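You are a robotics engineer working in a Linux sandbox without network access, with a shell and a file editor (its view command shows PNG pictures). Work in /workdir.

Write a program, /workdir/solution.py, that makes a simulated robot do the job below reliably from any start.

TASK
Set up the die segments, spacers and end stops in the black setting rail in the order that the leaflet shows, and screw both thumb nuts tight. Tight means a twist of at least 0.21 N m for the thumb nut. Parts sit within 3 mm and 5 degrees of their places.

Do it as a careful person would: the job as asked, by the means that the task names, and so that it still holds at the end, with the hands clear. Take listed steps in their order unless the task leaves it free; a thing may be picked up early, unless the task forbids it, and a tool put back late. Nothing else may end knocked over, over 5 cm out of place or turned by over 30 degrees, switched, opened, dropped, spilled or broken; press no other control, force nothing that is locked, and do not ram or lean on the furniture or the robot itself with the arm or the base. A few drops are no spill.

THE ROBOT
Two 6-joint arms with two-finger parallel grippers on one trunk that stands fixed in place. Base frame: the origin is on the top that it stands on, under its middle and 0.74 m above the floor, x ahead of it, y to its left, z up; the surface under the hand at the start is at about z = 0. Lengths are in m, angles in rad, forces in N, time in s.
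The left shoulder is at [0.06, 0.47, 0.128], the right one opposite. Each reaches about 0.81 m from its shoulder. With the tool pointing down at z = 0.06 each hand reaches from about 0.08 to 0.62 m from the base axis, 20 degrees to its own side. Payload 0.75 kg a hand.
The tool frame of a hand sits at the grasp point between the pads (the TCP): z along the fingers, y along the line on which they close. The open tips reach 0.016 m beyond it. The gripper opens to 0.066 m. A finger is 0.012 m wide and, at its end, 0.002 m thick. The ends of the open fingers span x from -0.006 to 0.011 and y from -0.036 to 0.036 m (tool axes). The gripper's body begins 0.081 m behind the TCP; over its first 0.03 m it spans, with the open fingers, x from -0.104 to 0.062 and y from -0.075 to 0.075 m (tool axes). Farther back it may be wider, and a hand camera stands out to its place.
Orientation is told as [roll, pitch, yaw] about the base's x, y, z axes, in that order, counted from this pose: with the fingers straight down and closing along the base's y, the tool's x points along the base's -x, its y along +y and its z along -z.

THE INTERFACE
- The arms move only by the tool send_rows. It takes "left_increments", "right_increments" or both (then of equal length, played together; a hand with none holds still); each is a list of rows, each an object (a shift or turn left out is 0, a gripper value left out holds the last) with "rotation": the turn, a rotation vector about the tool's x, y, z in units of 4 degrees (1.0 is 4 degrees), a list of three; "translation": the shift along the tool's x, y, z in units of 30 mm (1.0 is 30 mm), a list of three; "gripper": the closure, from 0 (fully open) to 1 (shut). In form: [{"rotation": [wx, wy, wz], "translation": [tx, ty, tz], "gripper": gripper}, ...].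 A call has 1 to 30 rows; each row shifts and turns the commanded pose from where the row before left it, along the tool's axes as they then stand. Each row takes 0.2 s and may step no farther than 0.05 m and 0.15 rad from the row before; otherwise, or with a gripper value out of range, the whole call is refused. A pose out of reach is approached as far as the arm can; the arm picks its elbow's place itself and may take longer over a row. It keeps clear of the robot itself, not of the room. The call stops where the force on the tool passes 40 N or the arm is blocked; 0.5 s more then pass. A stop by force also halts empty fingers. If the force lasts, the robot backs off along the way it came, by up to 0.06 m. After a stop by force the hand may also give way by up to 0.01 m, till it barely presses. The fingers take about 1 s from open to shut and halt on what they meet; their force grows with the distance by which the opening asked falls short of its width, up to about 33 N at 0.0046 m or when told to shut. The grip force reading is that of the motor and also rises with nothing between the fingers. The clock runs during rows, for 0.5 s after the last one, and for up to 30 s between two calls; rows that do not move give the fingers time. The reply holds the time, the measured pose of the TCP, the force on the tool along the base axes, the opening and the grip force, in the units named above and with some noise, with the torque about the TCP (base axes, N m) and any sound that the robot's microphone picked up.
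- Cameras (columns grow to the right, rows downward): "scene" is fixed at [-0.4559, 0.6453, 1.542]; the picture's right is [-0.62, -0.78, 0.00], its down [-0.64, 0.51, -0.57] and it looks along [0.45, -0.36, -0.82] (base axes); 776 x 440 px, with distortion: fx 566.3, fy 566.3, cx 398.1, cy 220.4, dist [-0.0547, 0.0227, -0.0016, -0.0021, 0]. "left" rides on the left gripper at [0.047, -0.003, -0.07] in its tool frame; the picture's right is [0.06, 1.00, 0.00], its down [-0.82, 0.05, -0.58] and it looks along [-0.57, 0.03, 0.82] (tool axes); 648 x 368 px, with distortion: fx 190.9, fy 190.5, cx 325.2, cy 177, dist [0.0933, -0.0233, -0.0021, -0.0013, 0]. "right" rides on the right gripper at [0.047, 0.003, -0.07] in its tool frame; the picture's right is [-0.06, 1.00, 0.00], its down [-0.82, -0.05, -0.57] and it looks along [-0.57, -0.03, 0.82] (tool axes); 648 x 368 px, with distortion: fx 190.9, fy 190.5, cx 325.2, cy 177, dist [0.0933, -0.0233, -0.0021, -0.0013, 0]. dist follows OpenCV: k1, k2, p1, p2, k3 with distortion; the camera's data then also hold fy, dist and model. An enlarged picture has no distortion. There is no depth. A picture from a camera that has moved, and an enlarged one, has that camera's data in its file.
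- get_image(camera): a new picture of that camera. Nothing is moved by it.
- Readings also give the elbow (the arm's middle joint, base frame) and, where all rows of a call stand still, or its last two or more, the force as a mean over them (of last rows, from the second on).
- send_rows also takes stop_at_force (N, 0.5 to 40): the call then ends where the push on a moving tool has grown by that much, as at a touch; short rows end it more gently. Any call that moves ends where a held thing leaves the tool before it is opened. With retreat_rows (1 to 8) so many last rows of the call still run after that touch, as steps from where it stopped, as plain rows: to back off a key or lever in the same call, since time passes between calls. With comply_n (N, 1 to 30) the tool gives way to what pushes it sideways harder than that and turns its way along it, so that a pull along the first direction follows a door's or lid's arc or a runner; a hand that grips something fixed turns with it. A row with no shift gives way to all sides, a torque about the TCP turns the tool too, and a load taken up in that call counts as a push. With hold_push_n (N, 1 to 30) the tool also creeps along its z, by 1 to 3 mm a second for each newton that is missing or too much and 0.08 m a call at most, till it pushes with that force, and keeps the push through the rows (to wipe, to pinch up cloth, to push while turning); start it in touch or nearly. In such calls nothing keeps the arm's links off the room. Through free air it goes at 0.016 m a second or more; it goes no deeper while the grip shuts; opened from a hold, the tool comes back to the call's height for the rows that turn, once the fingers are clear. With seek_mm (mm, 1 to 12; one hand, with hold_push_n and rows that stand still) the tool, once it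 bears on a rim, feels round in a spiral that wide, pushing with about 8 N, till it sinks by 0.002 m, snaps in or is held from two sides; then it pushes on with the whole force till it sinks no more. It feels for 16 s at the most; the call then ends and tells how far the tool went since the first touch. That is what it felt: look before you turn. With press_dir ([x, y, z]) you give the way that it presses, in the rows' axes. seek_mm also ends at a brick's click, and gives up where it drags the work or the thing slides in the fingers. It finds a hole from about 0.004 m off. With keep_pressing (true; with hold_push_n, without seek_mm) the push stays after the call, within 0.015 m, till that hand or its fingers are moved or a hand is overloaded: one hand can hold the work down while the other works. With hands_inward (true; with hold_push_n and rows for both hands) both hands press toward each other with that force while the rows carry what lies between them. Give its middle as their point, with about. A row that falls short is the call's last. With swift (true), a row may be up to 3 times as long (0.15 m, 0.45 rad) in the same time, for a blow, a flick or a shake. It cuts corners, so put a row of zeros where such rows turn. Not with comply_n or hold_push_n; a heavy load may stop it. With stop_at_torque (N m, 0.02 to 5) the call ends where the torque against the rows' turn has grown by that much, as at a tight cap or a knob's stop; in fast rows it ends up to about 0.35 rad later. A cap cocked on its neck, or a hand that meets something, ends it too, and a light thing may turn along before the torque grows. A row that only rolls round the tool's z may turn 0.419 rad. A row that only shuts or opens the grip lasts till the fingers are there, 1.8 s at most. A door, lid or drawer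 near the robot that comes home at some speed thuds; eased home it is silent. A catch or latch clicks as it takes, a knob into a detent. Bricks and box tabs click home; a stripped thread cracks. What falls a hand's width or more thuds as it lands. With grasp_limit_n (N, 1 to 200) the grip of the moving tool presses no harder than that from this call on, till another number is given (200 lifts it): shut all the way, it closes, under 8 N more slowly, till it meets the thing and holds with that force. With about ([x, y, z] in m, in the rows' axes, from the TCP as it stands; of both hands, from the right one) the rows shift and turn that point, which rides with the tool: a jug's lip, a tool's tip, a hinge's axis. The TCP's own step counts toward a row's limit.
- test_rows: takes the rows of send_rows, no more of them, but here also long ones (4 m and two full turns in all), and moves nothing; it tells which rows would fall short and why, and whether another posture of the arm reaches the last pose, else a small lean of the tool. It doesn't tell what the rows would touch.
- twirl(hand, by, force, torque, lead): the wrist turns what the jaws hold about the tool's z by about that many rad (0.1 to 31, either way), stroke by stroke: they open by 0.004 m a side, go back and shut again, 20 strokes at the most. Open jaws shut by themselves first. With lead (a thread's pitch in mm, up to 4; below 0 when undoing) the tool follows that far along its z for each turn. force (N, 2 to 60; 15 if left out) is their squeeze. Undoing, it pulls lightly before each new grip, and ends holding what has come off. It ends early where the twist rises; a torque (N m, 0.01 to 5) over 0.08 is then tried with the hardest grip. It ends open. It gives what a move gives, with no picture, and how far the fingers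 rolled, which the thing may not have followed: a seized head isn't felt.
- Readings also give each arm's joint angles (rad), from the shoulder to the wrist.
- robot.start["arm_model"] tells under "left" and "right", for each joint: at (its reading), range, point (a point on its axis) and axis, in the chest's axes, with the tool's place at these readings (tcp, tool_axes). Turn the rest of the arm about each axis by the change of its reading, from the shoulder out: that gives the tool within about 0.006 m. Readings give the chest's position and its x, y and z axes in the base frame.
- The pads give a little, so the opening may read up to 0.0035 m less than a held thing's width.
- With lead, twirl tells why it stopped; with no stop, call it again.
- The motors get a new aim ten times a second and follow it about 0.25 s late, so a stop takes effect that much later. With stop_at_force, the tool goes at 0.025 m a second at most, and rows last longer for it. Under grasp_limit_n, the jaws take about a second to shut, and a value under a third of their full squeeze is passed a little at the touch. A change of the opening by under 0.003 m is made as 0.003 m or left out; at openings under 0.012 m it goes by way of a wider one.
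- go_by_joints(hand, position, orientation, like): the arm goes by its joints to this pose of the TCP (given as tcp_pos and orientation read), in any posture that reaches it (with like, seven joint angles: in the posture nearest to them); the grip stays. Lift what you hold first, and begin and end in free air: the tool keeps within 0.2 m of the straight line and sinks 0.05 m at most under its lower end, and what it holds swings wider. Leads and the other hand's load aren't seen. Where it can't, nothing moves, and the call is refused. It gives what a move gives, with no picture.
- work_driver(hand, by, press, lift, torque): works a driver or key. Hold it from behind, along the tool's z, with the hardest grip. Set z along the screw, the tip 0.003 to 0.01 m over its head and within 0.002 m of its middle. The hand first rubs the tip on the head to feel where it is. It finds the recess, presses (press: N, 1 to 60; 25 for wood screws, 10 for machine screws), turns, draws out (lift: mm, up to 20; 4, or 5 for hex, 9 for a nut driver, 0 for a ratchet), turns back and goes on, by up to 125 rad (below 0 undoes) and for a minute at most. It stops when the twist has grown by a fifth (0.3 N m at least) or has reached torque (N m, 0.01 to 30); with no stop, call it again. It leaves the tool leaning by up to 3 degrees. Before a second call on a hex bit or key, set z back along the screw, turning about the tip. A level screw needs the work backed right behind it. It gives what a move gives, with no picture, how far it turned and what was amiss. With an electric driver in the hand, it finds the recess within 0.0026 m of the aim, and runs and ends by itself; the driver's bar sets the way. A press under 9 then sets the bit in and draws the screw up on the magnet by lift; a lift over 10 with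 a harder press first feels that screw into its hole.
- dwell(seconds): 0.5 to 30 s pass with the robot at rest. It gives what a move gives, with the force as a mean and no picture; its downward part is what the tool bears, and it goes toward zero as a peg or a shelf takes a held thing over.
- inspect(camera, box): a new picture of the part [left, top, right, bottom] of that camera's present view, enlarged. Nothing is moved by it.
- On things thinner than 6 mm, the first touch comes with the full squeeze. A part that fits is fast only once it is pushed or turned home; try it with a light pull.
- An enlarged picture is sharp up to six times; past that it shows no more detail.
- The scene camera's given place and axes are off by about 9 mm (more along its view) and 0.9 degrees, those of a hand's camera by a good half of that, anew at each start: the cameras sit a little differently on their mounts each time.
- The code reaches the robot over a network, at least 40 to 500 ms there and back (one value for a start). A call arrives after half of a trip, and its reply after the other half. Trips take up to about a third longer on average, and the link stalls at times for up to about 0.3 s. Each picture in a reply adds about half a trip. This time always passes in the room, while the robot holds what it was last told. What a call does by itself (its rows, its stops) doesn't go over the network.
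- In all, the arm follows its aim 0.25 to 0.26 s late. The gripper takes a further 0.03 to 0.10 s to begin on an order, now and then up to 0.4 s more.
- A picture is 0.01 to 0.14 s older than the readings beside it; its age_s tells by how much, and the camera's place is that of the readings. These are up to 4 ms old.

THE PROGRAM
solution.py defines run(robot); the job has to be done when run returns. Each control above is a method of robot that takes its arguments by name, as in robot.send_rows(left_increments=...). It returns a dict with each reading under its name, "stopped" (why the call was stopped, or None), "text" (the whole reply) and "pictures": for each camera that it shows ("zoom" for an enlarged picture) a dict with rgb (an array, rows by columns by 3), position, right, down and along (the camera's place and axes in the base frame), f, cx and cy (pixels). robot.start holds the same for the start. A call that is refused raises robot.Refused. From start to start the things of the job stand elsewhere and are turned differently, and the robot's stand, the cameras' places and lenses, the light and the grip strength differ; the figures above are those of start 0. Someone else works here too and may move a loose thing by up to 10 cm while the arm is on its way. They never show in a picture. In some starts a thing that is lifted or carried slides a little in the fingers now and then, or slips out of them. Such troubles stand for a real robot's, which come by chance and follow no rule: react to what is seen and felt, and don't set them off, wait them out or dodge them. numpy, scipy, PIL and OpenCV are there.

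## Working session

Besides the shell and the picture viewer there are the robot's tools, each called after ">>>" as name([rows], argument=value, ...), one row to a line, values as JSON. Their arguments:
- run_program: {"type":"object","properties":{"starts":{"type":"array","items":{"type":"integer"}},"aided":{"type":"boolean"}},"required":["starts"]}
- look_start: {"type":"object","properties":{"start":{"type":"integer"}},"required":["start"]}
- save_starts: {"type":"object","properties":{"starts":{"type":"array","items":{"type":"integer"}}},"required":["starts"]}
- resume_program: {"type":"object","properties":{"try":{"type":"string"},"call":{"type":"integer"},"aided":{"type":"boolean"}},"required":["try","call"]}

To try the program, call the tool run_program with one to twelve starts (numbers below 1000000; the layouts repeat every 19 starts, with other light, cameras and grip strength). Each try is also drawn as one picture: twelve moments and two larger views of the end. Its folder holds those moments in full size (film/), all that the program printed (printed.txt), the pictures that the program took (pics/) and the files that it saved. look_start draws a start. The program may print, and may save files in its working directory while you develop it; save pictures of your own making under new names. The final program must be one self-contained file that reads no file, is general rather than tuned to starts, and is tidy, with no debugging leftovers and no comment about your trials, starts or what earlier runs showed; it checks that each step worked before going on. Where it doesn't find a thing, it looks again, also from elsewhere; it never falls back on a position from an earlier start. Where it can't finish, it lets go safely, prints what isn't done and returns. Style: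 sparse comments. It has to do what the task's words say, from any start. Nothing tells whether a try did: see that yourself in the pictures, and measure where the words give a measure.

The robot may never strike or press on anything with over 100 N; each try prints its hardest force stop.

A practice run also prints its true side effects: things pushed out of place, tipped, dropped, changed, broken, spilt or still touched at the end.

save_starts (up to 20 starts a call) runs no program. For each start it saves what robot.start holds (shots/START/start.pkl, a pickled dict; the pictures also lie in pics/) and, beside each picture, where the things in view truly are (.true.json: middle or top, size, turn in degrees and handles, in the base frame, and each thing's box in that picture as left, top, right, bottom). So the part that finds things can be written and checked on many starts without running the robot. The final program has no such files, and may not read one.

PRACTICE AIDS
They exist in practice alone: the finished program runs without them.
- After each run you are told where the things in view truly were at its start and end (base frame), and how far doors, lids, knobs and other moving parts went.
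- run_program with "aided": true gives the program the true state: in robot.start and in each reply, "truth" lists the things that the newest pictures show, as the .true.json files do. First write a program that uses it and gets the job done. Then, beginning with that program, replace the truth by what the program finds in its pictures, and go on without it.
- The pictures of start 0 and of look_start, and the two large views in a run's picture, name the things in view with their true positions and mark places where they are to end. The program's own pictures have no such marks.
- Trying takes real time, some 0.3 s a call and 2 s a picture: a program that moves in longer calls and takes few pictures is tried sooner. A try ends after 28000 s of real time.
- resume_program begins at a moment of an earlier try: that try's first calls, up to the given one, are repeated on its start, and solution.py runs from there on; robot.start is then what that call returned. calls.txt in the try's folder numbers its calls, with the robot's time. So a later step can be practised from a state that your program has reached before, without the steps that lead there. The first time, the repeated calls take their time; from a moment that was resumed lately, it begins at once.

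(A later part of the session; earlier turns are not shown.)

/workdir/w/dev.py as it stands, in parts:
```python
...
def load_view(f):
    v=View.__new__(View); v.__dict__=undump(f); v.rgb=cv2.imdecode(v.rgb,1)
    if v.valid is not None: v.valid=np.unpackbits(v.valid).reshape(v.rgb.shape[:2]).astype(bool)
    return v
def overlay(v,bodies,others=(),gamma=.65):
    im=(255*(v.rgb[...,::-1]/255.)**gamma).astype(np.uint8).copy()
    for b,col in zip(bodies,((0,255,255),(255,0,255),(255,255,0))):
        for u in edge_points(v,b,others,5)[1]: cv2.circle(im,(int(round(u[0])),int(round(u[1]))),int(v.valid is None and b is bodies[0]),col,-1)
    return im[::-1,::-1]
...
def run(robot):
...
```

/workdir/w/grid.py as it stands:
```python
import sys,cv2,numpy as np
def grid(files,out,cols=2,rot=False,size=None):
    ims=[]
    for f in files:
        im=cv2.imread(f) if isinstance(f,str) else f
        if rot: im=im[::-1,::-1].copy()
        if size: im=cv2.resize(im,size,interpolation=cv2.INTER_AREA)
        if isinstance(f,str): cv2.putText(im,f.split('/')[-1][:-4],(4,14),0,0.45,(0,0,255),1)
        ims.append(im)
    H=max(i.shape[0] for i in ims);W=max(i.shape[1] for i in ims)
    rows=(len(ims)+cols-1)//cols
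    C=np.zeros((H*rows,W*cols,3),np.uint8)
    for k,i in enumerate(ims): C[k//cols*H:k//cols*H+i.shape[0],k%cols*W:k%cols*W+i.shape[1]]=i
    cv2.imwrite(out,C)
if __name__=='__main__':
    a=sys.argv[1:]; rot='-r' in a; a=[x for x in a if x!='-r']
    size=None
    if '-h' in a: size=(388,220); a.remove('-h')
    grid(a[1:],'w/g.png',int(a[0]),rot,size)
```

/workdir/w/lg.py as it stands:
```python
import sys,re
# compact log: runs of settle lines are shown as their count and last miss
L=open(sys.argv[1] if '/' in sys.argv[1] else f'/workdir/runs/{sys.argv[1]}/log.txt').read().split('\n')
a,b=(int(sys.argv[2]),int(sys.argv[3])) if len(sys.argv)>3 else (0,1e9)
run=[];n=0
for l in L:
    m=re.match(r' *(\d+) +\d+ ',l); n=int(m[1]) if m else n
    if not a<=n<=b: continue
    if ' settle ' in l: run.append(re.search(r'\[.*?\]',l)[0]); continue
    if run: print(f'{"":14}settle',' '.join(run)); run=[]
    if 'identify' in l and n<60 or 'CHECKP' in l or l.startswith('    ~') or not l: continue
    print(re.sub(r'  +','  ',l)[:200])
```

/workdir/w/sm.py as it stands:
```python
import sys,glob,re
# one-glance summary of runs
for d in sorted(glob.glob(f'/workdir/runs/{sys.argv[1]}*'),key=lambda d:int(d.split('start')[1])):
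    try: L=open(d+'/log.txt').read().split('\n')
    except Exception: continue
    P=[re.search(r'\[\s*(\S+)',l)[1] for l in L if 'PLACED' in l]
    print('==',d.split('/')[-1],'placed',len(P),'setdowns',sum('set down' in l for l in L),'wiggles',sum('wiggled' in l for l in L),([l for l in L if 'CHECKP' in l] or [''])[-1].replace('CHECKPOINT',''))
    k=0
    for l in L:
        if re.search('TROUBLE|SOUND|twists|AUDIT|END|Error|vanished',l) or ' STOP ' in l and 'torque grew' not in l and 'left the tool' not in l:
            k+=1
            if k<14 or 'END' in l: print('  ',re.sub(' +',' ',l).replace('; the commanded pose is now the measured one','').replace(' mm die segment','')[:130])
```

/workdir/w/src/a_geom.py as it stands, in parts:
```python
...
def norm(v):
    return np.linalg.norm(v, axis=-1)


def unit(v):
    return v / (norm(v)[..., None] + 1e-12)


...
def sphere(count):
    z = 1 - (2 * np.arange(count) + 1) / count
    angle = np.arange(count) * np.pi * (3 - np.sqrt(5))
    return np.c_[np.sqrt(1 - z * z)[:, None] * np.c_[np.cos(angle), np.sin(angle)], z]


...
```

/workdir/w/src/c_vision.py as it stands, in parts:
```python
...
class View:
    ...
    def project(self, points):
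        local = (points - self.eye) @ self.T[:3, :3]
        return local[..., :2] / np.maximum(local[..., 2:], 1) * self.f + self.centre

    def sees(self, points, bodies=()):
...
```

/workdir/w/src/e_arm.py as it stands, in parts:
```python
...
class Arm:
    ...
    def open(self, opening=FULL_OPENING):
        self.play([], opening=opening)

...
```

>>> run_program(starts=[1,3,5,6,7,8,9,10], aided=true)

```text
start 1: the program ran to its end; ended at 1037 s after 648 calls; force stops 1, the hardest at 42 N; side effects: none; picture: runs/012_start1/film.png
truly, at the start (base frame, m): end stop middle [0.268, 0.412, 0.047], turned -90.0 degrees; long yellow die segment middle [0.211, 0.398, 0.031], turned 29.0 degrees; short yellow die segment middle [0.267, 0.349, 0.044], turned -90.0 degrees; middle yellow die segment middle [0.265, 0.496, 0.031], turned 149.0 degrees; spacer block middle [0.222, 0.236, 0.022], turned 170.0 degrees; middle blue die segment middle [0.186, 0.003, 0.031], turned -140.0 degrees; long blue die segment middle [0.166, 0.294, 0.031], turned 131.0 degrees; short blue die segment middle [0.352, 0.371, 0.044], turned -90.0 degrees; spacer block middle [0.197, -0.24, 0.022], turned 53.0 degrees; short green die segment middle [0.267, -0.408, 0.044], turned -90.0 degrees; middle green die segment middle [0.191, -0.422, 0.031], turned -86.0 degrees; long green die segment middle [0.391, -0.194, 0.031], turned -168.0 degrees; end stop middle [0.268, -0.472, 0.047], turned -90.0 degrees; thumb nut middle [0.169, -0.129, 0.009], turned -138.0 degrees; thumb nut middle [0.253, -0.029, 0.009], turned 178.0 degrees; longest yellow die segment middle [0.352, 0.302, 0.044], turned -90.0 degrees
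truly, at the end (base frame, m): end stop middle [0.31, 0.13, 0.047], turned 90.0 degrees; long yellow die segment middle [0.31, 0.092, 0.044], turned -90.0 degrees; short yellow die segment middle [0.31, 0.065, 0.044], turned -90.0 degrees; middle yellow die segment middle [0.31, 0.045, 0.044], turned 90.0 degrees; spacer block middle [0.31, 0.022, 0.035], turned -90.0 degrees; middle blue die segment middle [0.31, 0.0, 0.044], turned 90.0 degrees; long blue die segment middle [0.31, -0.034, 0.044], turned 89.0 degrees; short blue die segment middle [0.31, -0.062, 0.044], turned 91.0 degrees; spacer block middle [0.31, -0.079, 0.035], turned 91.0 degrees; short green die segment middle [0.31, -0.097, 0.044], turned -90.0 degrees; middle green die segment middle [0.191, -0.422, 0.031], turned -86.0 degrees; long green die segment middle [0.391, -0.194, 0.031], turned -168.0 degrees; end stop middle [0.268, -0.472, 0.047], turned -90.0 degrees; thumb nut middle [0.169, -0.129, 0.009], turned -138.0 degrees; thumb nut middle [0.31, 0.13, 0.083], turned -173.0 degrees; longest green die segment middle [0.353, -0.46, 0.044], turned -90.0 degrees

start 3: the program ran to its end; ended at 1037 s after 718 calls; force stops 0; side effects: none; picture: runs/012_start3/film.png
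truly, at the start (base frame, m): end stop middle [0.318, 0.412, 0.047], turned -90.0 degrees; long yellow die segment middle [0.463, -0.059, 0.031], turned -14.0 degrees; short yellow die segment middle [0.317, 0.349, 0.044], turned -90.0 degrees; middle yellow die segment middle [0.274, 0.457, 0.031], turned 38.0 degrees; spacer block middle [0.26, 0.337, 0.022], turned 152.0 degrees; middle blue die segment middle [0.217, -0.204, 0.031], turned 37.0 degrees; long blue die segment middle [0.472, 0.048, 0.031], turned 94.0 degrees; short blue die segment middle [0.402, 0.371, 0.044], turned -90.0 degrees; spacer block middle [0.19, -0.337, 0.022], turned 78.0 degrees; short green die segment middle [0.317, -0.408, 0.044], turned -90.0 degrees; middle green die segment middle [0.237, -0.347, 0.031], turned 73.0 degrees; long green die segment middle [0.188, -0.281, 0.031], turned 131.0 degrees; end stop middle [0.318, -0.472, 0.047], turned -90.0 degrees; thumb nut middle [0.5, 0.269, 0.009], turned -153.0 degrees; thumb nut middle [0.223, 0.143, 0.009], turned -1.0 degrees; longest yellow die segment middle [0.402, 0.302, 0.044], turned -90.0 degrees
truly, at the end (base frame, m): end stop middle [0.36, 0.131, 0.047], turned -90.0 degrees; long yellow die segment middle [0.36, 0.093, 0.044], turned -90.0 degrees; short yellow die segment middle [0.36, 0.065, 0.044], turned 90.0 degrees; middle yellow die segment middle [0.36, 0.045, 0.044], turned -90.0 degrees; spacer block middle [0.36, 0.023, 0.035], turned -90.0 degrees; middle blue die segment middle [0.36, 0.0, 0.044], turned -90.0 degrees; long blue die segment middle [0.36, -0.032, 0.044], turned 90.0 degrees; short blue die segment middle [0.36, -0.062, 0.044], turned -90.0 degrees; spacer block middle [0.36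, -0.079, 0.035], turned 90.0 degrees; short green die segment middle [0.36, -0.097, 0.044], turned -90.0 degrees; middle green die segment middle [0.36, -0.117, 0.044], turned 90.0 degrees; long green die segment middle [0.36, -0.149, 0.044], turned -90.0 degrees; end stop middle [0.36, -0.19, 0.047], turned -90.0 degrees; thumb nut middle [0.36, 0.13, 0.083], turned 97.0 degrees; thumb nut middle [0.36, -0.19, 0.083], turned 3.0 degrees; longest green die segment middle [0.403, -0.46, 0.044], turned -90.0 degrees

start 5: the program ran to its end; ended at 60 s after 39 calls; force stops 0; side effects: none; picture: runs/012_start5/film.png
truly, at the start (base frame, m): end stop middle [0.318, 0.412, 0.047], turned -90.0 degrees; long yellow die segment middle [0.177, -0.002, 0.031], turned 145.0 degrees; short yellow die segment middle [0.317, 0.349, 0.044], turned -90.0 degrees; middle yellow die segment middle [0.228, 0.348, 0.031], turned 12.0 degrees; spacer block middle [0.27, 0.315, 0.022], turned 167.0 degrees; middle blue die segment middle [0.438, -0.062, 0.031], turned -95.0 degrees; long blue die segment middle [0.176, 0.113, 0.031], turned -133.0 degrees; short blue die segment middle [0.402, 0.371, 0.044], turned -90.0 degrees; spacer block middle [0.245, -0.372, 0.022], turned -30.0 degrees; short green die segment middle [0.317, -0.408, 0.044], turned -90.0 degrees; middle green die segment middle [0.266, -0.277, 0.031], turned 130.0 degrees; long green die segment middle [0.453, 0.009, 0.031], turned 29.0 degrees; end stop middle [0.318, -0.472, 0.047], turned -90.0 degrees; thumb nut middle [0.299, -0.08, 0.009], turned 75.0 degrees; thumb nut middle [0.276, -0.15, 0.009], turned 146.0 degrees; longest yellow die segment middle [0.402, 0.302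, 0.044], turned -90.0 degrees
truly, at the end (base frame, m): end stop middle [0.318, 0.412, 0.047], turned -90.0 degrees; long yellow die segment middle [0.177, -0.002, 0.031], turned 145.0 degrees; short yellow die segment middle [0.317, 0.349, 0.044], turned -90.0 degrees; middle yellow die segment middle [0.228, 0.348, 0.031], turned 12.0 degrees; spacer block middle [0.27, 0.315, 0.022], turned 167.0 degrees; middle blue die segment middle [0.438, -0.062, 0.031], turned -95.0 degrees; long blue die segment middle [0.176, 0.113, 0.031], turned -133.0 degrees; short blue die segment middle [0.402, 0.371, 0.044], turned -90.0 degrees; spacer block middle [0.245, -0.372, 0.022], turned -30.0 degrees; short green die segment middle [0.317, -0.408, 0.044], turned -90.0 degrees; middle green die segment middle [0.266, -0.277, 0.031], turned 130.0 degrees; long green die segment middle [0.453, 0.009, 0.031], turned 29.0 degrees; end stop middle [0.318, -0.472, 0.047], turned -90.0 degrees; thumb nut middle [0.299, -0.08, 0.009], turned 75.0 degrees; thumb nut middle [0.276, -0.15, 0.009], turned 146.0 degrees; longest blue die segment middle [0.403, -0.337, 0.044], turned -90.0 degrees

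start 6: the program ran to its end; ended at 943 s after 700 calls; force stops 0; side effects: none; picture: runs/012_start6/film.png
truly, at the start (base frame, m): end stop middle [0.317, 0.512, 0.047], turned -90.0 degrees; long yellow die segment middle [0.266, 0.001, 0.031], turned -26.0 degrees; short yellow die segment middle [0.317, 0.449, 0.044], turned -90.0 degrees; middle yellow die segment middle [0.279, 0.105, 0.031], turned 35.0 degrees; spacer block middle [0.321, 0.215, 0.022], turned -89.0 degrees; middle blue die segment middle [0.437, -0.09, 0.031], turned 134.0 degrees; long blue die segment middle [0.473, 0.314, 0.031], turned -56.0 degrees; short blue die segment middle [0.402, 0.471, 0.044], turned -90.0 degrees; spacer block middle [0.474, 0.015, 0.022], turned -33.0 degrees; short green die segment middle [0.318, -0.308, 0.044], turned -90.0 degrees; middle green die segment middle [0.198, -0.103, 0.031], turned 22.0 degrees; long green die segment middle [0.257, -0.332, 0.031], turned 149.0 degrees; end stop middle [0.318, -0.372, 0.047], turned -90.0 degrees; thumb nut middle [0.196, 0.115, 0.009], turned -92.0 degrees; thumb nut middle [0.434, 0.116, 0.009], turned -101.0 degrees; longest blue die segment middle [0.403, -0.237, 0.044], turned -90.0 degrees
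truly, at the end (base frame, m): end stop middle [0.359, 0.231, 0.047], turned 90.0 degrees; long yellow die segment middle [0.36, 0.192, 0.044], turned -90.0 degrees; short yellow die segment middle [0.36, 0.165, 0.044], turned -90.0 degrees; middle yellow die segment middle [0.36, 0.145, 0.044], turned 90.0 degrees; spacer block middle [0.36, 0.02, 0.035], turned 90.0 degrees; middle blue die segment middle [0.36, 0.1, 0.044], turned 90.0 degrees; long blue die segment middle [0.36, 0.065, 0.044], turned -90.0 degrees; short blue die segment middle [0.36, 0.038, 0.044], turned -90.0 degrees; spacer block middle [0.36, 0.122, 0.035], turned -90.0 degrees; short green die segment middle [0.36, 0.003, 0.044], turned -90.0 degrees; middle green die segment middle [0.36, -0.017, 0.044], turned 90.0 degrees; long green die segment middle [0.36, -0.05, 0.044], turned 90.0 degrees; end stop middle [0.36, -0.09, 0.047], turned -90.0 degrees; thumb nut middle [0.36, -0.09, 0.083], turned -69.0 degrees; thumb nut middle [0.36, 0.23, 0.083], turned 134.0 degrees; longest yellow die segment middle [0.402, 0.402, 0.044], turned -90.0 degrees

start 7: the program ran to its end; ended at 891 s after 629 calls; force stops 0; side effects: none; picture: runs/012_start7/film.png
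truly, at the start (base frame, m): end stop middle [0.318, 0.412, 0.047], turned -90.0 degrees; long yellow die segment middle [0.173, 0.169, 0.031], turned -94.0 degrees; short yellow die segment middle [0.317, 0.349, 0.044], turned -90.0 degrees; middle yellow die segment middle [0.28, 0.477, 0.031], turned -81.0 degrees; spacer block middle [0.476, 0.408, 0.022], turned 40.0 degrees; middle blue die segment middle [0.194, -0.108, 0.031], turned -177.0 degrees; long blue die segment middle [0.472, 0.028, 0.031], turned -179.0 degrees; short blue die segment middle [0.402, 0.371, 0.044], turned -90.0 degrees; spacer block middle [0.276, -0.232, 0.022], turned 97.0 degrees; short green die segment middle [0.317, -0.408, 0.044], turned -90.0 degrees; middle green die segment middle [0.195, -0.16, 0.031], turned 104.0 degrees; long green die segment middle [0.477, -0.107, 0.031], turned -51.0 degrees; end stop middle [0.318, -0.472, 0.047], turned -90.0 degrees; thumb nut middle [0.472, -0.042, 0.009], turned 33.0 degrees; thumb nut middle [0.285, 0.008, 0.009], turned -27.0 degrees; longest yellow die segment middle [0.402, 0.302, 0.044], turned -90.0 degrees
truly, at the end (base frame, m): end stop middle [0.36, 0.13, 0.047], turned -90.0 degrees; long yellow die segment middle [0.36, 0.091, 0.044], turned -90.0 degrees; short yellow die segment middle [0.36, 0.064, 0.044], turned -90.0 degrees; middle yellow die segment middle [0.36, 0.044, 0.044], turned -90.0 degrees; spacer block middle [0.36, 0.021, 0.035], turned 90.0 degrees; middle blue die segment middle [0.36, -0.001, 0.044], turned 90.0 degrees; long blue die segment middle [0.36, -0.034, 0.044], turned 90.0 degrees; short blue die segment middle [0.36, -0.061, 0.044], turned 90.0 degrees; spacer block middle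 [0.36, -0.079, 0.035], turned 90.0 degrees; short green die segment middle [0.36, -0.096, 0.044], turned 90.0 degrees; middle green die segment middle [0.36, -0.116, 0.044], turned -90.0 degrees; long green die segment middle [0.36, -0.149, 0.044], turned 90.0 degrees; end stop middle [0.36, -0.19, 0.047], turned -90.0 degrees; thumb nut middle [0.36, -0.19, 0.083], turned 164.0 degrees; thumb nut middle [0.36, 0.13, 0.083], turned -89.0 degrees; longest green die segment middle [0.403, -0.46, 0.044], turned -90.0 degrees

start 8: the program ran to its end; ended at 1903 s after 969 calls; force stops 2, the hardest at 40 N; side effects: none; picture: runs/012_start8/film.png
truly, at the start (base frame, m): end stop middle [0.317, 0.412, 0.047], turned -90.0 degrees; long yellow die segment middle [0.26, -0.085, 0.031], turned -109.0 degrees; short yellow die segment middle [0.317, 0.349, 0.044], turned -90.0 degrees; middle yellow die segment middle [0.314, 0.495, 0.031], turned 139.0 degrees; spacer block middle [0.356, 0.295, 0.028], turned 3.0 degrees; middle blue die segment middle [0.241, -0.284, 0.031], turned -6.0 degrees; long blue die segment middle [0.252, 0.286, 0.031], turned 12.0 degrees; short blue die segment middle [0.402, 0.371, 0.044], turned -90.0 degrees; spacer block middle [0.235, -0.215, 0.022], turned 151.0 degrees; short green die segment middle [0.318, -0.408, 0.044], turned -90.0 degrees; middle green die segment middle [0.171, -0.158, 0.031], turned -122.0 degrees; long green die segment middle [0.471, -0.038, 0.031], turned -147.0 degrees; end stop middle [0.318, -0.472, 0.047], turned -90.0 degrees; thumb nut middle [0.118, 0.111, 0.009], turned -54.0 degrees; thumb nut middle [0.201, -0.359, 0.009], turned 28.0 degrees; longest yellow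 die segment middle [0.402, 0.302, 0.044], turned -90.0 degrees
truly, at the end (base frame, m): end stop middle [0.36, 0.131, 0.047], turned -90.0 degrees; long yellow die segment middle [0.36, 0.093, 0.044], turned 90.0 degrees; short yellow die segment middle [0.36, 0.065, 0.044], turned -90.0 degrees; middle yellow die segment middle [0.36, 0.045, 0.044], turned 90.0 degrees; spacer block middle [0.36, 0.023, 0.035], turned -90.0 degrees; middle blue die segment middle [0.36, 0.0, 0.044], turned -90.0 degrees; long blue die segment middle [0.36, -0.032, 0.044], turned 90.0 degrees; short blue die segment middle [0.36, -0.061, 0.044], turned 90.0 degrees; spacer block middle [0.36, -0.079, 0.035], turned -90.0 degrees; short green die segment middle [0.36, -0.096, 0.044], turned -90.0 degrees; middle green die segment middle [0.36, -0.116, 0.044], turned -90.0 degrees; long green die segment middle [0.36, -0.149, 0.044], turned -90.0 degrees; end stop middle [0.362, -0.157, 0.092], turned 160.0 degrees; thumb nut middle [0.36, 0.13, 0.083], turned -90.0 degrees; thumb nut middle [0.201, -0.359, 0.009], turned 28.0 degrees; longest green die segment middle [0.403, -0.46, 0.044], turned -90.0 degrees

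start 9: the program ran to its end; ended at 895 s after 649 calls; force stops 0; side effects: none; picture: runs/012_start9/film.png
truly, at the start (base frame, m): end stop middle [0.318, 0.412, 0.047], turned -90.0 degrees; long yellow die segment middle [0.233, 0.391, 0.031], turned -91.0 degrees; short yellow die segment middle [0.317, 0.349, 0.044], turned -90.0 degrees; middle yellow die segment middle [0.489, 0.172, 0.031], turned -8.0 degrees; spacer block middle [0.4, 0.121, 0.022], turned -95.0 degrees; middle blue die segment middle [0.251, -0.317, 0.031], turned -147.0 degrees; long blue die segment middle [0.455, 0.502, 0.031], turned 80.0 degrees; short blue die segment middle [0.402, 0.371, 0.044], turned -90.0 degrees; spacer block middle [0.446, -0.365, 0.022], turned -155.0 degrees; short green die segment middle [0.317, -0.408, 0.044], turned -90.0 degrees; middle green die segment middle [0.446, -0.262, 0.031], turned -12.0 degrees; long green die segment middle [0.427, -0.185, 0.031], turned -162.0 degrees; end stop middle [0.318, -0.472, 0.047], turned -90.0 degrees; thumb nut middle [0.187, -0.061, 0.009], turned 177.0 degrees; thumb nut middle [0.119, -0.29, 0.009], turned 102.0 degrees; longest yellow die segment middle [0.402, 0.302, 0.044], turned -90.0 degrees
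truly, at the end (base frame, m): end stop middle [0.36, 0.13, 0.047], turned -91.0 degrees; long yellow die segment middle [0.36, 0.092, 0.044], turned -90.0 degrees; short yellow die segment middle [0.36, 0.065, 0.044], turned -90.0 degrees; middle yellow die segment middle [0.36, 0.045, 0.044], turned 90.0 degrees; spacer block middle [0.36, 0.022, 0.035], turned -90.0 degrees; middle blue die segment middle [0.36, 0.0, 0.044], turned -90.0 degrees; long blue die segment middle [0.36, -0.033, 0.044], turned 91.0 degrees; short blue die segment middle [0.36, -0.061, 0.044], turned -90.0 degrees; spacer block middle [0.36, -0.079, 0.035], turned -90.0 degrees; short green die segment middle [0.36, -0.096, 0.044], turned -90.0 degrees; middle green die segment middle [0.36, -0.118, 0.044], turned 90.0 degrees; long green die segment middle [0.36, -0.151, 0.044], turned -90.0 degrees; end stop middle [0.36, -0.189, 0.047], turned 90.0 degrees; thumb nut middle [0.36, 0.13, 0.083], turned 156.0 degrees; thumb nut middle [0.36, -0.19, 0.083], turned 79.0 degrees; longest green die segment middle [0.403, -0.46, 0.044], turned -90.0 degrees

start 10: the program ran to its end; ended at 1098 s after 688 calls; force stops 0; side effects: none; picture: runs/012_start10/film.png
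truly, at the start (base frame, m): end stop middle [0.268, 0.462, 0.047], turned -90.0 degrees; long yellow die segment middle [0.265, 0.168, 0.031], turned 180.0 degrees; short yellow die segment middle [0.267, 0.399, 0.044], turned -90.0 degrees; middle yellow die segment middle [0.156, 0.256, 0.031], turned -14.0 degrees; spacer block middle [0.302, 0.52, 0.022], turned 48.0 degrees; middle blue die segment middle [0.116, -0.139, 0.031], turned 31.0 degrees; long blue die segment middle [0.377, -0.015, 0.031], turned 10.0 degrees; short blue die segment middle [0.353, 0.421, 0.044], turned -90.0 degrees; spacer block middle [0.137, -0.214, 0.022], turned 49.0 degrees; short green die segment middle [0.267, -0.358, 0.044], turned -90.0 degrees; middle green die segment middle [0.168, -0.152, 0.031], turned 27.0 degrees; long green die segment middle [0.413, -0.078, 0.013], turned -95.0 degrees; end stop middle [0.268, -0.422, 0.047], turned -90.0 degrees; thumb nut middle [0.171, 0.098, 0.009], turned -23.0 degrees; thumb nut middle [0.377, 0.173, 0.009], turned 16.0 degrees; longest blue die segment middle [0.353, -0.287, 0.044], turned -90.0 degrees
truly, at the end (base frame, m): end stop middle [0.31, 0.179, 0.047], turned 90.0 degrees; long yellow die segment middle [0.31, 0.141, 0.044], turned -90.0 degrees; short yellow die segment middle [0.31, 0.114, 0.044], turned -90.0 degrees; middle yellow die segment middle [0.31, 0.094, 0.044], turned -90.0 degrees; spacer block middle [0.31, 0.071, 0.035], turned 90.0 degrees; middle blue die segment middle [0.31, 0.049, 0.044], turned 90.0 degrees; long blue die segment middle [0.31, 0.016, 0.044], turned 90.0 degrees; short blue die segment middle [0.31, -0.011, 0.044], turned 90.0 degrees; spacer block middle [0.31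, -0.029, 0.035], turned -90.0 degrees; short green die segment middle [0.31, -0.047, 0.044], turned 89.0 degrees; middle green die segment middle [0.31, -0.067, 0.044], turned 89.0 degrees; long green die segment middle [0.31, -0.099, 0.044], turned 90.0 degrees; end stop middle [0.31, -0.139, 0.047], turned -90.0 degrees; thumb nut middle [0.31, -0.14, 0.083], turned 165.0 degrees; thumb nut middle [0.31, 0.18, 0.083], turned -131.0 degrees; longest green die segment middle [0.353, -0.41, 0.044], turned -90.0 degrees
```

```bash
cd /workdir && python3 w/sm.py 012
```

```text
== 012_start1 placed 11 setdowns 1 wiggles 3  647  1032  real 762 cpu 63
    156 288 twists 0.34 0.43 0.53 opening 27.10
    324 523 STOP send_rows stopped in row 3 (left hand): the force on the tool passed its limit at 42 N (the readings are from after 
    324 523 TROUBLE the left arm: stopped in row 3 (left hand): the force on the tool passed its limit at 42 N (the readings are from
    484 763 STOP send_rows None time: 763.4 | left_tcp_pos: [0.2788, 0.5906, 0.2263] | left_orientation: [-0.016, -0.005, -0.171] | l
    484 763 TROUBLE the right arm: out of reach
    498 787 STOP send_rows None time: 786.8 | left_tcp_pos: [0.2789, 0.5908, 0.2266] | left_orientation: [-0.014, -0.005, -0.171] | l
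    498 787 TROUBLE the right arm: out of reach
    512 810 STOP send_rows None time: 810.0 | left_tcp_pos: [0.2788, 0.5907, 0.2267] | left_orientation: [-0.014, -0.005, -0.171] | l
    512 810 TROUBLE the right arm: out of reach
    526 834 STOP send_rows None time: 833.6 | left_tcp_pos: [0.2788, 0.5907, 0.2268] | left_orientation: [-0.014, -0.007, -0.171] | l
    526 834 TROUBLE the right arm: out of reach
    540 857 STOP send_rows None time: 857.1 | left_tcp_pos: [0.2788, 0.5907, 0.2269] | left_orientation: [-0.014, -0.007, -0.171] | l
    540 857 TROUBLE the right arm: out of reach
    648 1037 END ['green 25', 'green 40', 'end stop', 'thumb nut']
== 012_start3 placed 16 setdowns 2 wiggles 0  703  1007  real 743 cpu 55
    161 286 twists 0.20 0.20 0.15 0.15 0.10 0.10 -0.01 opening 28.40
    176 302 twists 0.10 0.29 0.00 0.00 0.00 0.00 0.00 opening 20.50
    188 314 twists 0.16 0.35 0.40 0.46 opening 27.00
    698 1003 twists 0.34 0.44 0.42 opening 28.40
    717 1032 AUDIT [-0.5 0.1 -0.9 -1. -1.7 -1.7 -1.6 -1.8 -0.5 -0.4 -0.2 -0.2 -0.5 0.8 0.1]
    718 1036 END []
== 012_start5 placed 0 setdowns 0 wiggles 0 
== 012_start6 placed 17 setdowns 2 wiggles 2  686   926  real 679 cpu 57
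    160 276 twists 0.42 0.50 opening 27.60
    620 860 twists 0.42 0.47 opening 27.00
    638 881 AUDIT [-1. -0.3 -0.8 -1. -1.5 -1.3 -1.5 -1.7 -1.9 -1.3 0.2 -0. -0.2 0.7 -0.8]
    667 908 AUDIT [-1. -0.3 -0.6 -1.1 -1.6 -1.3 -0.9 -1.9 0.4 0. 0.5 -0.1 -0.2 1. -0.8]
    699 937 AUDIT [-0.9 -0.3 -0.7 -1.1 -1.7 -1. -1.5 0.3 0.6 0.2 0.6 0. -0.2 1. -0.9]
    700 943 END []
== 012_start7 placed 16 setdowns 0 wiggles 1  614   865  real 624 cpu 51
    156 262 twists 0.33 0.40 0.37 0.34 0.35 0.33 0.24 opening 29.20
    166 271 twists 0.32 0.44 0.36 opening 28.10
    609 861 twists 0.32 0.35 0.34 0.31 0.26 0.46 0.51 opening 26.90
    628 887 AUDIT [-0.6 0. 0.2 0.2 -0. 0. -0.4 -0.6 -1. -0.6 -0.4 -1.3 -0.7 0.6 0.3]
    629 891 END []
== 012_start8 placed 13 setdowns 2 wiggles 0  968  1876  real 1416 cpu 280
    159 304 twists 0.19 0.27 0.31 0.31 0.39 0.42 opening 27.00
    318 531 TROUBLE the left arm: stopped in row 8 (left hand): the held thing left the tool
    378 643 STOP send_rows stopped in row 1 (right hand): the force on the tool passed its limit at 40 N (the readings are from after
    378 643 TROUBLE the right arm: stopped in row 1 (right hand): the force on the tool passed its limit at 40 N (the readings are fr
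    443 761 STOP send_rows stopped in row 4 (left hand): the force on the tool passed its limit at 40 N (the readings are from after 
    443 761 TROUBLE the left arm: stopped in row 4 (left hand): the force on the tool passed its limit at 40 N (the readings are from
    653 1077 TROUBLE the end stop is not where it was
    969 1903 END ['end stop', 'thumb nut']
== 012_start9 placed 15 setdowns 1 wiggles 4  634   866  real 644 cpu 51
    158 267 twists 0.22 0.34 0.41 0.45 opening 26.90
    629 862 twists 0.31 0.38 0.45 opening 28.50
    648 890 AUDIT [-0.5 0.2 -0.7 -0.8 -1. -1.4 -1.2 -1.4 -0.9 -1. -1.2 0.5 0.7 -0.8 0.1]
    649 895 END []
== 012_start10 placed 17 setdowns 2 wiggles 2  673  1067  real 780 cpu 67
    150 288 twists 0.38 0.43 opening 27.30
    216 378 TROUBLE the left arm: stopped in row 5 (left hand): the held thing left the tool
    435 700 TROUBLE the right arm: stopped in row 5 (right hand): the held thing left the tool
    668 1063 twists 0.21 0.35 0.47 opening 26.90
    687 1092 AUDIT [1.1 0.3 0.8 -0.1 -0.2 0.1 0.1 0.1 -0.3 -0.7 0. -0. -0.4 0.2 0.6]
    688 1098 END []
```

```bash
cd /workdir && cat runs/012_start5/log.txt | tail -5; echo; python3 w/lg.py 012_start1 470 490 | cut -c1-220; grep -n "" runs/012_start1/calls.txt | sed -n '482,486p' | cut -c1-400; echo; python3 w/lg.py 012_start1 305 326 | cut -c1-260
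```

```text
                         ~~~~~~~~~^^^^^
  File "solution.py", line 1115, in find_rail
    raise Failed("the setting rail was not found")
<run_path>.Failed: the setting rail was not found


              settle [2.3 -0.5 -3.1] [0.2 -1.9 -1.4] [0.2 -0.5 -0.2] [0.2 -0.5 -8.7] [-0.1 -0.2 -1.6] [-1.4 -0.2 0.2] [0.5 -0.2 0.1]
 480  757  refit green 15  n 205 sup 0.81 moved [0.1 -0.2 -0.3] [0.1 -0.4 0.4] at [66.9 -0.2 43.2]
 480  757  PLACED green 15 mm die segment [-0.4 -0.2 -0.3]
 480  757 FILL green 25 mm die segment [87.4 0. 13.] from [392.2 -119.1 30.8] up [-0. -0. 1.]
 480  757  picking right cost 0.75 1.59 grip z [0. 0. -1.] y [-0. -1. 0.]
 484  763  STOP send_rows None time: 763.4 | left_tcp_pos: [0.2788, 0.5906, 0.2263] | left_orientation: [-0.016, -0.005, -0.171] | left_wrist_force: [1.0, -0.2, -0.5] | left_moment: [0.01, -0.01, -0.0
 484  763 TROUBLE the right arm: out of reach
482:482 762.0 s send_rows
483:483 762.2 s get_image
484:484 763.4 s send_rows
485:485 764.9 s send_rows
486:486 766.8 s send_rows

 308  499  refit blue 40 m n 299 sup 0.94 moved [-0.5 -0.2 0.1] [-0. -0. 0.1] at [-324.2 -144.3 30.8]
              settle [-1.8 0.7 -5.6] [-0.7 0.4 0.8] [-0.3 0.5 -0.1]
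 312  504  gripped 19.60 20.00
 314  507  held blue 40 m n 309 sup 0.95 moved [-1. 0.1 -0.1] [-0.4 -0.4 0.3] at [-324.3 -145.9 139.8]
 314  507  to [4.4 0. 13.] [0. 0. 1.] True
 317  513  held blue 40 m n 333 sup 0.95 moved [2.8 -0.1 -1.5] [0.2 16.6 -0.1] at [8.5 3.3 98.9]
              settle [4.6 -3.4 -39.4] [-10.2 -3.6 -35.2] [-10.6 -3.3 -33.5] [-9. 1.4 -13.8] [-9.1 1.9 -12.8] [-9.2 2.1 -12.6] [-9.1 2.3 -12.5]
 324  523  STOP send_rows stopped in row 3 (left hand): the force on the tool passed its limit at 42 N (the readings are from after the stop); the commanded pose is now the measured one time: 523.0 | 
 324  523 TROUBLE the left arm: stopped in row 3 (left hand): the force on the tool passed its limit at 42 N (the readings are from after the stop); the commanded pose is now the measured one
```

```bash
cd /workdir && python3 w/lg.py 012_start8 300 460 | grep -v "identify" | cut -c1-230;  python3 w/lg.py 012_start8 620 680 | cut -c1-230
```

```text
              settle [-0.1 -0.9 -0.1]
 304  506  refit blue 25 m n 196 sup 0.83 moved [0.4 0.6 -0.7] [-0.3 -0.7 -0.1] at [-27.7 0.6 42.8]
 304  506  PLACED blue 25 mm die segment [0.5 0.6 -0.7]
 304  506 FILL blue 40 mm die segment [4.4 0. 13.] from [-315.8 -108. 30.4] up [0. -0. 1.]
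 304  506  picking left cost 0.55 1.83 grip z [0.2 0. -1.] y [0. 1. 0.]
 310  519  refit blue 40 m n 379 sup 0.92 moved [0.2 0.2 -0.] [-0.1 -0.2 -0.4] at [-315.6 -107.8 30.4]
              settle [-4.5 1.9 -7.1] [-2.8 1.5 -1.7] [-1.5 -0.2 -0.1] [0.4 1.2 -0.8] [1. 1.5 0.3] [0.2 0.7 0.3]
 317  528  gripped 19.60 20.00
 318  531  STOP send_rows stopped in row 8 (left hand): the held thing left the tool; the commanded pose is now the measured one time: 530.8 | left_tcp_pos: [0.2441, 0.2848, 0.1642] | left_orientation
 318  531 TROUBLE the left arm: stopped in row 8 (left hand): the held thing left the tool; the commanded pose is now the measured one
 329  550  stock 18 missing [] strangers []
 329  550 FILL blue 40 mm die segment [4.4 0. 13.] from [-199.2 -243.7 12.6] up [-1. 0.2 -0.1]
 329  550  picking left cost 2.39 8.41 grip z [-0. -0.9 -0.5] y [1. -0. 0.]
 334  566  refit blue 40 m n 284 sup 0.82 moved [-0.2 0.1 -0.2] [-0. 0.3 0.3] at [-199.4 -243.6 12.4]
              settle [-0.7 1. -4.1] [-0.1 -1.1 -1.4] [-0.8 -1.7 -0.2] [-0.4 -0.5 -0.1]
 339  573  gripped 39.60 40.00
 341  576  held blue 40 m n 312 sup 0.70 moved [1.7 0. 0.9] [-0. 0.8 0.1] at [-200.9 -243.4 118.9]
 341  576  destination inf 6.06
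 341  576  to [-24. -175.7 0.] [0. 0. 1.] False
 345  587  held blue 40 m n 297 sup 0.68 moved [-0.2 0. -0.2] [0.1 -1.1 -0.] at [-26.8 -176. 50.]
              settle [0.8 1.1 -15.8] [-0.2 -0.6 1.]
 347  591  set down [1.4 0. 0.6 0.1 -0.3 0.1]
 351  595  refit blue 40 m n 336 sup 0.75 moved [-1.8 0.4 0.3] [0.3 0.3 -0.3] at [-24.6 -175.3 30.8]
 351  595 FILL blue 40 mm die segment [4.4 0. 13.] from [-24.6 -175.3 30.8] up [0. -0. 1.]
 351  595  picking right cost 0.36 0.94 grip z [0. 0. -1.] y [-0. -1. 0.]
 357  610  refit blue 40 m n 312 sup 0.91 moved [0.8 -0.1 -0.2] [-0.2 0. 0.7] at [-23.8 -175.4 30.6]
              settle [0.1 1. -9.5] [0.5 1.2 -1.9] [1.7 1.4 -1.4] [0.8 1.3 -2.8] [0.1 1.2 -0.1]
 363  618  gripped 19.60 20.00
 365  621  held blue 40 m n 310 sup 0.95 moved [0.2 -0.1 0.] [0.6 0. 0.1] at [-21.6 -176.6 137.6]
 365  621  to [4.4 0. 13.] [0. 0. 1.] True
 369  631  held blue 40 m n 295 sup 0.90 moved [1. -0.1 -2.4] [0.2 13.9 -0.4] at [5.3 2.2 98.]
              settle [10.3 -1.7 -38.4] [-12.7 -8. 11.5] [-12.1 -8.8 11.3] [-11.6 -8.9 10.3] [-5.7 -9.2 -1.2] [-4.9 -8.5 -3.1] [-4.9 -8.4 -3.] [-6.2 -7.3 1.6] [-6.4 -6.5 2.6] [-6.4 -6.5 -5.9]
 378  643  STOP send_rows stopped in row 1 (right hand): the force on the tool passed its limit at 40 N (the readings are from after the stop); the commanded pose is now the measured one time: 643.0 |
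 378  643 TROUBLE the right arm: stopped in row 1 (right hand): the force on the tool passed its limit at 40 N (the readings are from after the stop); the commanded pose is now the measured one
 392  669  stock 18 missing [] strangers []
 392  669 FILL blue 40 mm die segment [4.4 0. 13.] from [76.1 -110.8 20.] up [1. -0. -0.]
 392  669  picking right cost 2.31 5.99 grip z [0.8 0. -0.6] y [0. 1. 0.]
 397  685  refit blue 40 m n 247 sup 0.88 moved [-0.4 0.1 -0.5] [-0.3 0.1 0.3] at [75.7 -110.6 19.5]
              settle [2.5 2.6 -4.7] [2.7 3.1 -1.1] [0.3 -0.9 -0.6] [1.3 0.5 -0.3] [-0.8 1. 1.3] [-0.6 -0.4 0.4]
 404  694  gripped 19.60 20.00
 406  697  held blue 40 m n 264 sup 0.89 moved [-0.1 0. -0.6] [-0.8 -0.8 -0.1] at [79.3 -107.8 123.8]
 406  697  to [4.4 0. 13.] [0. 0. 1.] True
 410  707  held blue 40 m n 264 sup 0.84 moved [-0. 0.1 0.3] [0.4 0.1 -0.4] at [8.9 1.1 71.9]
              settle [-2.3 -1.4 -10.9] [-0. -1.2 0.1] [0.3 -0.1 0.3] [0.3 -0.1 -8.2] [0.8 -0. -0.6] [-0.4 -0.2 -0.2]
 419  717  refit blue 40 m n 284 sup 0.88 moved [0. 0.6 -0.1] [0.2 0.4 -0.5] at [4.9 0.6 43.4]
 419  717  PLACED blue 40 mm die segment [0.5 0.6 -0.1]
 419  717 FILL blue 15 mm die segment [32. 0. 13.] from [-401.3 42.5 43.4] up [0. -0. 1.]
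 419  717  picking left cost 0.86 2.78 grip z [-0.3 0. -0.9] y [-0. -1. 0.]
 425  731  refit blue 15 m n 233 sup 0.92 moved [1. 0.3 0.5] [-0.2 0.4 -1.6] at [-400.4 42.8 43.9]
              settle [-2.7 -0.9 -5.2] [-1.3 -0.5 0.1] [-1.1 -0.5 -0.] [-2.9 1.4 0.8] [-0.2 1.2 0.7] [-1.5 0.7 -0.] [-1.2 0.5 0.5]
 433  741  gripped 19.30 20.00
 435  743  held blue 15 m n 228 sup 0.91 moved [-0.3 0.2 -0.] [-0.4 0.5 0.] at [-401.8 42.7 142.2]
 435  743  to [32. 0. 13.] [0. 0. 1.] True
 438  752  held blue 15 m n 252 sup 0.88 moved [1.5 -0. -3.2] [-0.3 16. -0.3] at [36.6 -0.6 101.2]
              settle [3.5 -0.8 -41.3] [-7.6 -1.3 -39.1] [-9.3 -0.8 -38.] [-12.7 -0.2 -29.4] [-13.4 -0.6 -28.]
 443  761  STOP send_rows stopped in row 4 (left hand): the force on the tool passed its limit at 40 N (the readings are from after the stop); the commanded pose is now the measured one time: 761.4 | 
 443  761 TROUBLE the left arm: stopped in row 4 (left hand): the force on the tool passed its limit at 40 N (the readings are from after the stop); the commanded pose is now the measured one
 458  794  stock 18 missing [] strangers [(array([-151.5, 154.6, 50.6]), 31.96283559940235)]
 458  794 FILL blue 15 mm die segment [32. 0. 13.] from [-160.4 -182.1 12.6] up [1. -0.3 -0.1]
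 458  794  picking left cost 1.88 7.85 grip z [-0. -0.8 -0.6] y [1. -0. 0.]
 623  1030  refit green 40  n 222 sup 0.86 moved [-0. 0. -0.2] [0.1 -0. 0.1] at [119.3 0. 43.3]
 623  1030  PLACED green 40 mm die segment [-0.7 0. -0.2]
 623  1030 FILL end stop [159.8 0. 20.] from [442. -42.3 47.4] up [-0. -0. 1.]
 623  1030  picking right cost 0.40 0.92 grip z [0. 0. -1.] y [0. 1. 0.]
 628  1040  refit end stop n 201 sup 0.94 moved [-0.1 0.2 -0.3] [-0. 0. 0.] at [441.9 -42.2 47.1]
              settle [3. -1.9 -0.6] [1.3 -1.3 -0.5] [-0. -0.9 -0.2] [2.5 -0.9 -0.5] [2.5 -0.6 -0.1] [1.1 -0.7 -0.1] [2.7 0.5 -0.1] [0.4 0.7 -0.1]
 637  1051  gripped 25.80 26.00
 639  1054  held end stop n 205 sup 0.93 moved [-0.1 0. -0.2] [-0.1 -0.3 0.] at [444.1 -46.8 135.1]
 639  1054  to [159.8 0. 20.] [0. 0. 1.] True
 642  1062  held end stop n 223 sup 0.88 moved [-0.2 -0.1 0.1] [0. -0.2 -0.2] at [162.7 3.2 137.7]
              settle [-2.8 -3.6 -16.4] [-1.4 0.6 1.8] [0.4 -0.6 -1.1] [0.4 -0.6 -9.6] [-0.2 -2. 1.] [-0.2 -2. -66.] [13.8 -2.6 -22.5] [13.7 -2.7 -22.] [13.3 -2.7 -22.] [13.1 -2.7 -21.5]
 653  1077  refit end stop n 181 sup 0.16 moved [-1.1 0.3 -0.1] [0.1 0.4 -0.7] at [158.7 0.3 46.9]
 653  1077 TROUBLE the end stop is not where it was
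 663  1091  identify end stop [151.6 85.2 45.7] up [0. -0. -1.] sup 0.03 paint 0.05 merit -9408 rival 1.12 upright
 663  1091  identify end stop [139.2 1. 67.7] up [0. 0. 1.] sup 0.23 paint 0.62 merit -5050 rival 1.36 upright
 663  1091  identify spacer [237.5 6.8 36.7] up [0. -0. 1.] sup 0.18 paint -0.06 merit -2006 rival 1.05 upright
 663  1091  stock 17 missing ['end stop'] strangers [(array([160.7, 79. , 59.8]), 40.5), (array([152.4, 16.8, 61.5]), 37.5), (array([253.8, -4.6, 40.7]), 40.5)]
 672  1107  stock 17 missing ['end stop'] strangers []
```

```bash
cd /workdir && sed -n '641,653p' runs/012_start8/calls.log | cut -c1-220; echo; sed -n '481,485p' runs/012_start1/calls.log | cut -c1-220; ls runs/012_start5 | tr '\n' ' '; ls runs/012_start8 | grep -E "^o06[3-5]"; cat > w/vv.py <<'E'
# show stored views: vv.py RUN cols n...
exec(open('/workdir/w/lib.py').read())
import subprocess
R='/workdir/runs/'+sys.argv[1]+'/'; ims=[]
for n in sys.argv[3:]:
    o=glob.glob(R+f'o{int(n):04}_*.jpg')
    im=cv2.imread(o[0]) if o else overlay(load_view(R+f'v{int(n):04}.pk'),[])
    cv2.imwrite(f'/tmp/{n}.png',im); ims.append(f'/tmp/{n}.png')
subprocess.run(['python3','/workdir/w/grid.py',sys.argv[2]]+ims)
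E
python3 w/vv.py 012_start8 2 642 653
```

```text
641 1061.6 right send_rows [161.9, 2.97, 158.85] q [0.7801, 0.2094, 1.534, -0.0611, 1.3997, -0.8143] c [0.7808, 0.2238, 1.5435, -0.0746, 1.3985, -0.8067] w 25.8 32.9 F [0.7, 2.4, 2.5]
642 1061.6 right inspect [161.9, 2.97, 158.85] q [0.7801, 0.2094, 1.534, -0.0611, 1.3997, -0.8143] c [0.7808, 0.2238, 1.5435, -0.0746, 1.3985, -0.8067] w 25.8 None F [0.7, 2.4, 2.5]
643 1063.5 right send_rows [161.09, -0.58, 140.66] q [0.7789, 0.2168, 1.5853, -0.043, 1.3432, -0.8117] c [0.7831, 0.2322, 1.5872, -0.057, 1.3473, -0.7993] w 25.8 33.1 F [2.1, 0.0, 2.9]
644 1064.5 right send_rows [159.49, 0.48, 143.53] q [0.7792, 0.2167, 1.5754, -0.0413, 1.3472, -0.8201] c [0.785, 0.2045, 1.5608, -0.0572, 1.357, -0.8041] w 25.8 32.6 F [-2.5, -1.1, -5.3]
645 1065.5 right send_rows [159.89, 1.78, 132.96] q [0.7789, 0.2287, 1.5948, -0.0468, 1.318, -0.8139] c [0.7847, 0.2387, 1.6042, -0.064, 1.3216, -0.7922] w 25.8 32.5 F [1.3, 1.6, 2.3]
646 1067.6 right send_rows [148.55, 0.76, 89.31] q [0.7932, 0.2573, 1.7071, -0.0306, 1.1127, -0.8074] c [0.7847, 0.3156, 1.7294, -0.0598, 1.1194, -0.7937] w 25.2 33.1 F [-1.8, 4.3, 27.6]
647 1069.3 right send_rows [148.65, 0.8, 88.82] q [0.7931, 0.258, 1.7079, -0.0308, 1.1117, -0.8164] c [0.7811, 0.3156, 1.7294, -0.0685, 1.128, -0.798] w 25.3 32.8 F [0.3, 8.9, 22.5]
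648 1071.0 right send_rows [149.05, 0.88, 88.82] q [0.7923, 0.2574, 1.7088, -0.0309, 1.1114, -0.8141] c [0.7811, 0.3156, 1.7294, -0.0685, 1.1292, -0.79] w 25.3 33.3 F [3.7, 11.7, 23.9]
649 1072.5 right send_rows [149.25, 0.88, 88.32] q [0.7919, 0.2576, 1.7103, -0.0309, 1.1097, -0.8144] c [0.7811, 0.3156, 1.7294, -0.0685, 1.1294, -0.7915] w 25.3 32.5 F [2.7, 11.2, 24.5]
650 1073.9 right send_rows [161.21, -0.6, 67.88] q [0.7807, 0.2973, 1.7253, -0.0465, 1.1224, -0.8125] c [0.7811, 0.3156, 1.7294, -0.0685, 1.1294, -0.7915] w 50.3 0.0 F [0.4, 1.7, 2.1]
651 1075.5 right send_rows [159.59, 1.62, 104.5] q [0.7806, 0.2526, 1.6594, -0.0486, 1.2229, -0.8145] c [0.7843, 0.2299, 1.655, -0.0659, 1.2314, -0.7983] w 50.3 0.1 F [-1.2, -0.6, -6.1]
652 1076.9 right send_rows [158.98, 1.73, 105.7] q [0.7804, 0.2516, 1.6567, -0.0462, 1.2246, -0.8155] c [0.7843, 0.2299, 1.655, -0.0659, 1.2314, -0.7983] w 65.9 0.1 F [-1.1, 0.0, -4.0]
653 1076.9 right inspect [158.98, 1.73, 105.7] q [0.7804, 0.2516, 1.6567, -0.0462, 1.2246, -0.8155] c [0.7843, 0.2299, 1.655, -0.0659, 1.2314, -0.7983] w 65.9 None F [-1.1, 0.0, -4.0]

481 758.9 right send_rows [66.84, -1.45, 127.33] q [0.9481, 0.3565, 1.4207, 0.0826, 1.4061, -0.5595] c [0.9585, 0.3312, 1.4273, 0.0816, 1.4076, -0.5536] w 66.0 0.1 F [5.6, 7.0, 0.7]
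482 762.0 right send_rows [391.47, -118.1, 126.13] q [0.3134, -0.7094, 2.5138, 0.0867, 1.3497, -1.2806] c [0.3324, -0.7246, 2.5165, 0.0719, 1.3666, -1.2561] w 66.0 0.0 F [6.4, 3.1, 1.2]
483 762.0 right get_image [391.47, -118.1, 126.13] q [0.3134, -0.7094, 2.5138, 0.0867, 1.3497, -1.2806] c [0.3324, -0.7246, 2.5165, 0.0719, 1.3666, -1.2561] w 66.0 None F [6.4, 3.1, 1.2]
484 763.4 right send_rows [389.52, -116.76, 103.55] q [0.3227, -0.6785, 2.5768, 0.0874, 1.2484, -1.2645] c [0.3465, -0.647, 2.6276, 0.0679, 1.1856, -1.2347] w 66.0 0.0 F [0.3, -1.5, 4.2]
485 764.9 right send_rows [390.87, -120.62, 122.74] q [0.3226, -0.7018, 2.5217, 0.0873, 1.3496, -1.2637] c [0.3213, -0.701, 2.5039, 0.0874, 1.3467, -1.2655] w 66.0 0.0 F [-1.7, -0.6, -4.0]
calls.log calls.txt film film.png log.txt pics printed.txt solution.py v0003.pk v0004.pk v0006.pk v0008.pk v0010.pk v0011.pk v0013.pk v0015.pk v0017.pk v0018.pk v0020.pk v0022.pk v0024.pk v0026.pk v0029.pk v0030.pk v0032.pk v0033.pk v0035.pk v0036.pk v0038.pk v0039.pk o0639_held.jpg
o0642_held.jpg
o0653_refit.jpg
```

View /workdir/w/g.png

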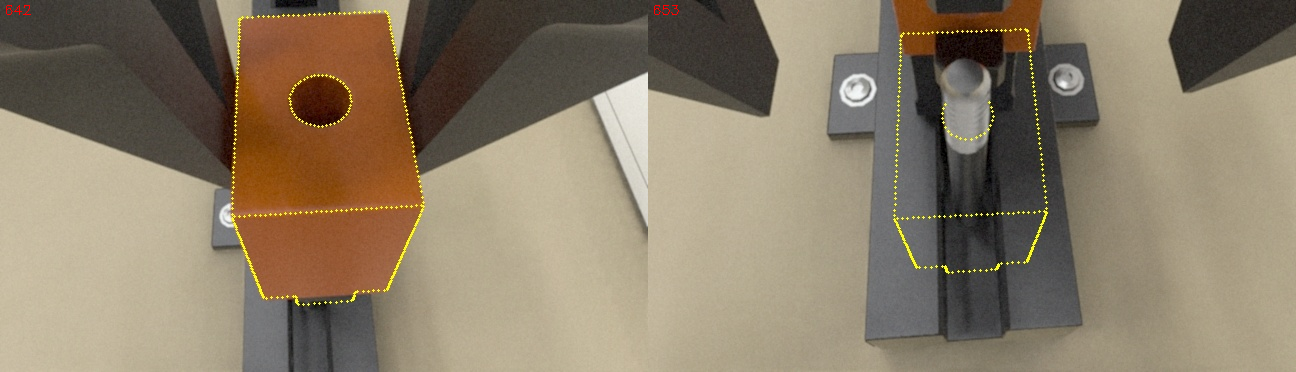

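```bash
cd /workdir && cat > w/q4.py <<'E'
exec(open('/workdir/w/lib.py').read())
import subprocess
# q4.py RUN x y z radius from to : crops round a point
R='/workdir/runs/'+sys.argv[1]+'/'; p=np.array([float(a) for a in sys.argv[2:5]]); rad=float(sys.argv[5]); a,b=int(sys.argv[6]),int(sys.argv[7])
vs=[load_view(f) for f in sorted(glob.glob(R+'v*.pk')) if a<=int(f[-7:-3])<=b]
vs=[v for v in vs if v.sees(p+8*sphere(8)).all()]
vs.sort(key=lambda v:-v.f/norm(p-v.eye)); ch=[]
for v in vs:
    if all(unit(v.eye-p)@unit(c.eye-p)<.97 for c in ch): ch.append(v)
ims=[]
for v in ch[:int(sys.argv[8]) if len(sys.argv)>8 else 6]:
    u=v.project(p); r=rad*v.f/norm(p-v.eye); M=np.array([[180/r,0,180-u[0]*180/r],[0,180/r,180-u[1]*180/r]])
    im=cv2.warpAffine((255*(v.rgb[...,::-1]/255.)**.6).astype(np.uint8),M,(360,360),flags=cv2.INTER_CUBIC)
    cv2.imwrite(f'/tmp/{v.n}.png',im[::-1,::-1]); ims.append(f'/tmp/{v.n}.png')
subprocess.run(['python3','/workdir/w/grid.py','3']+ims)
E
python3 w/q4.py 012_start8 130 2 92 55 655 969
```

```text
(no output)
```

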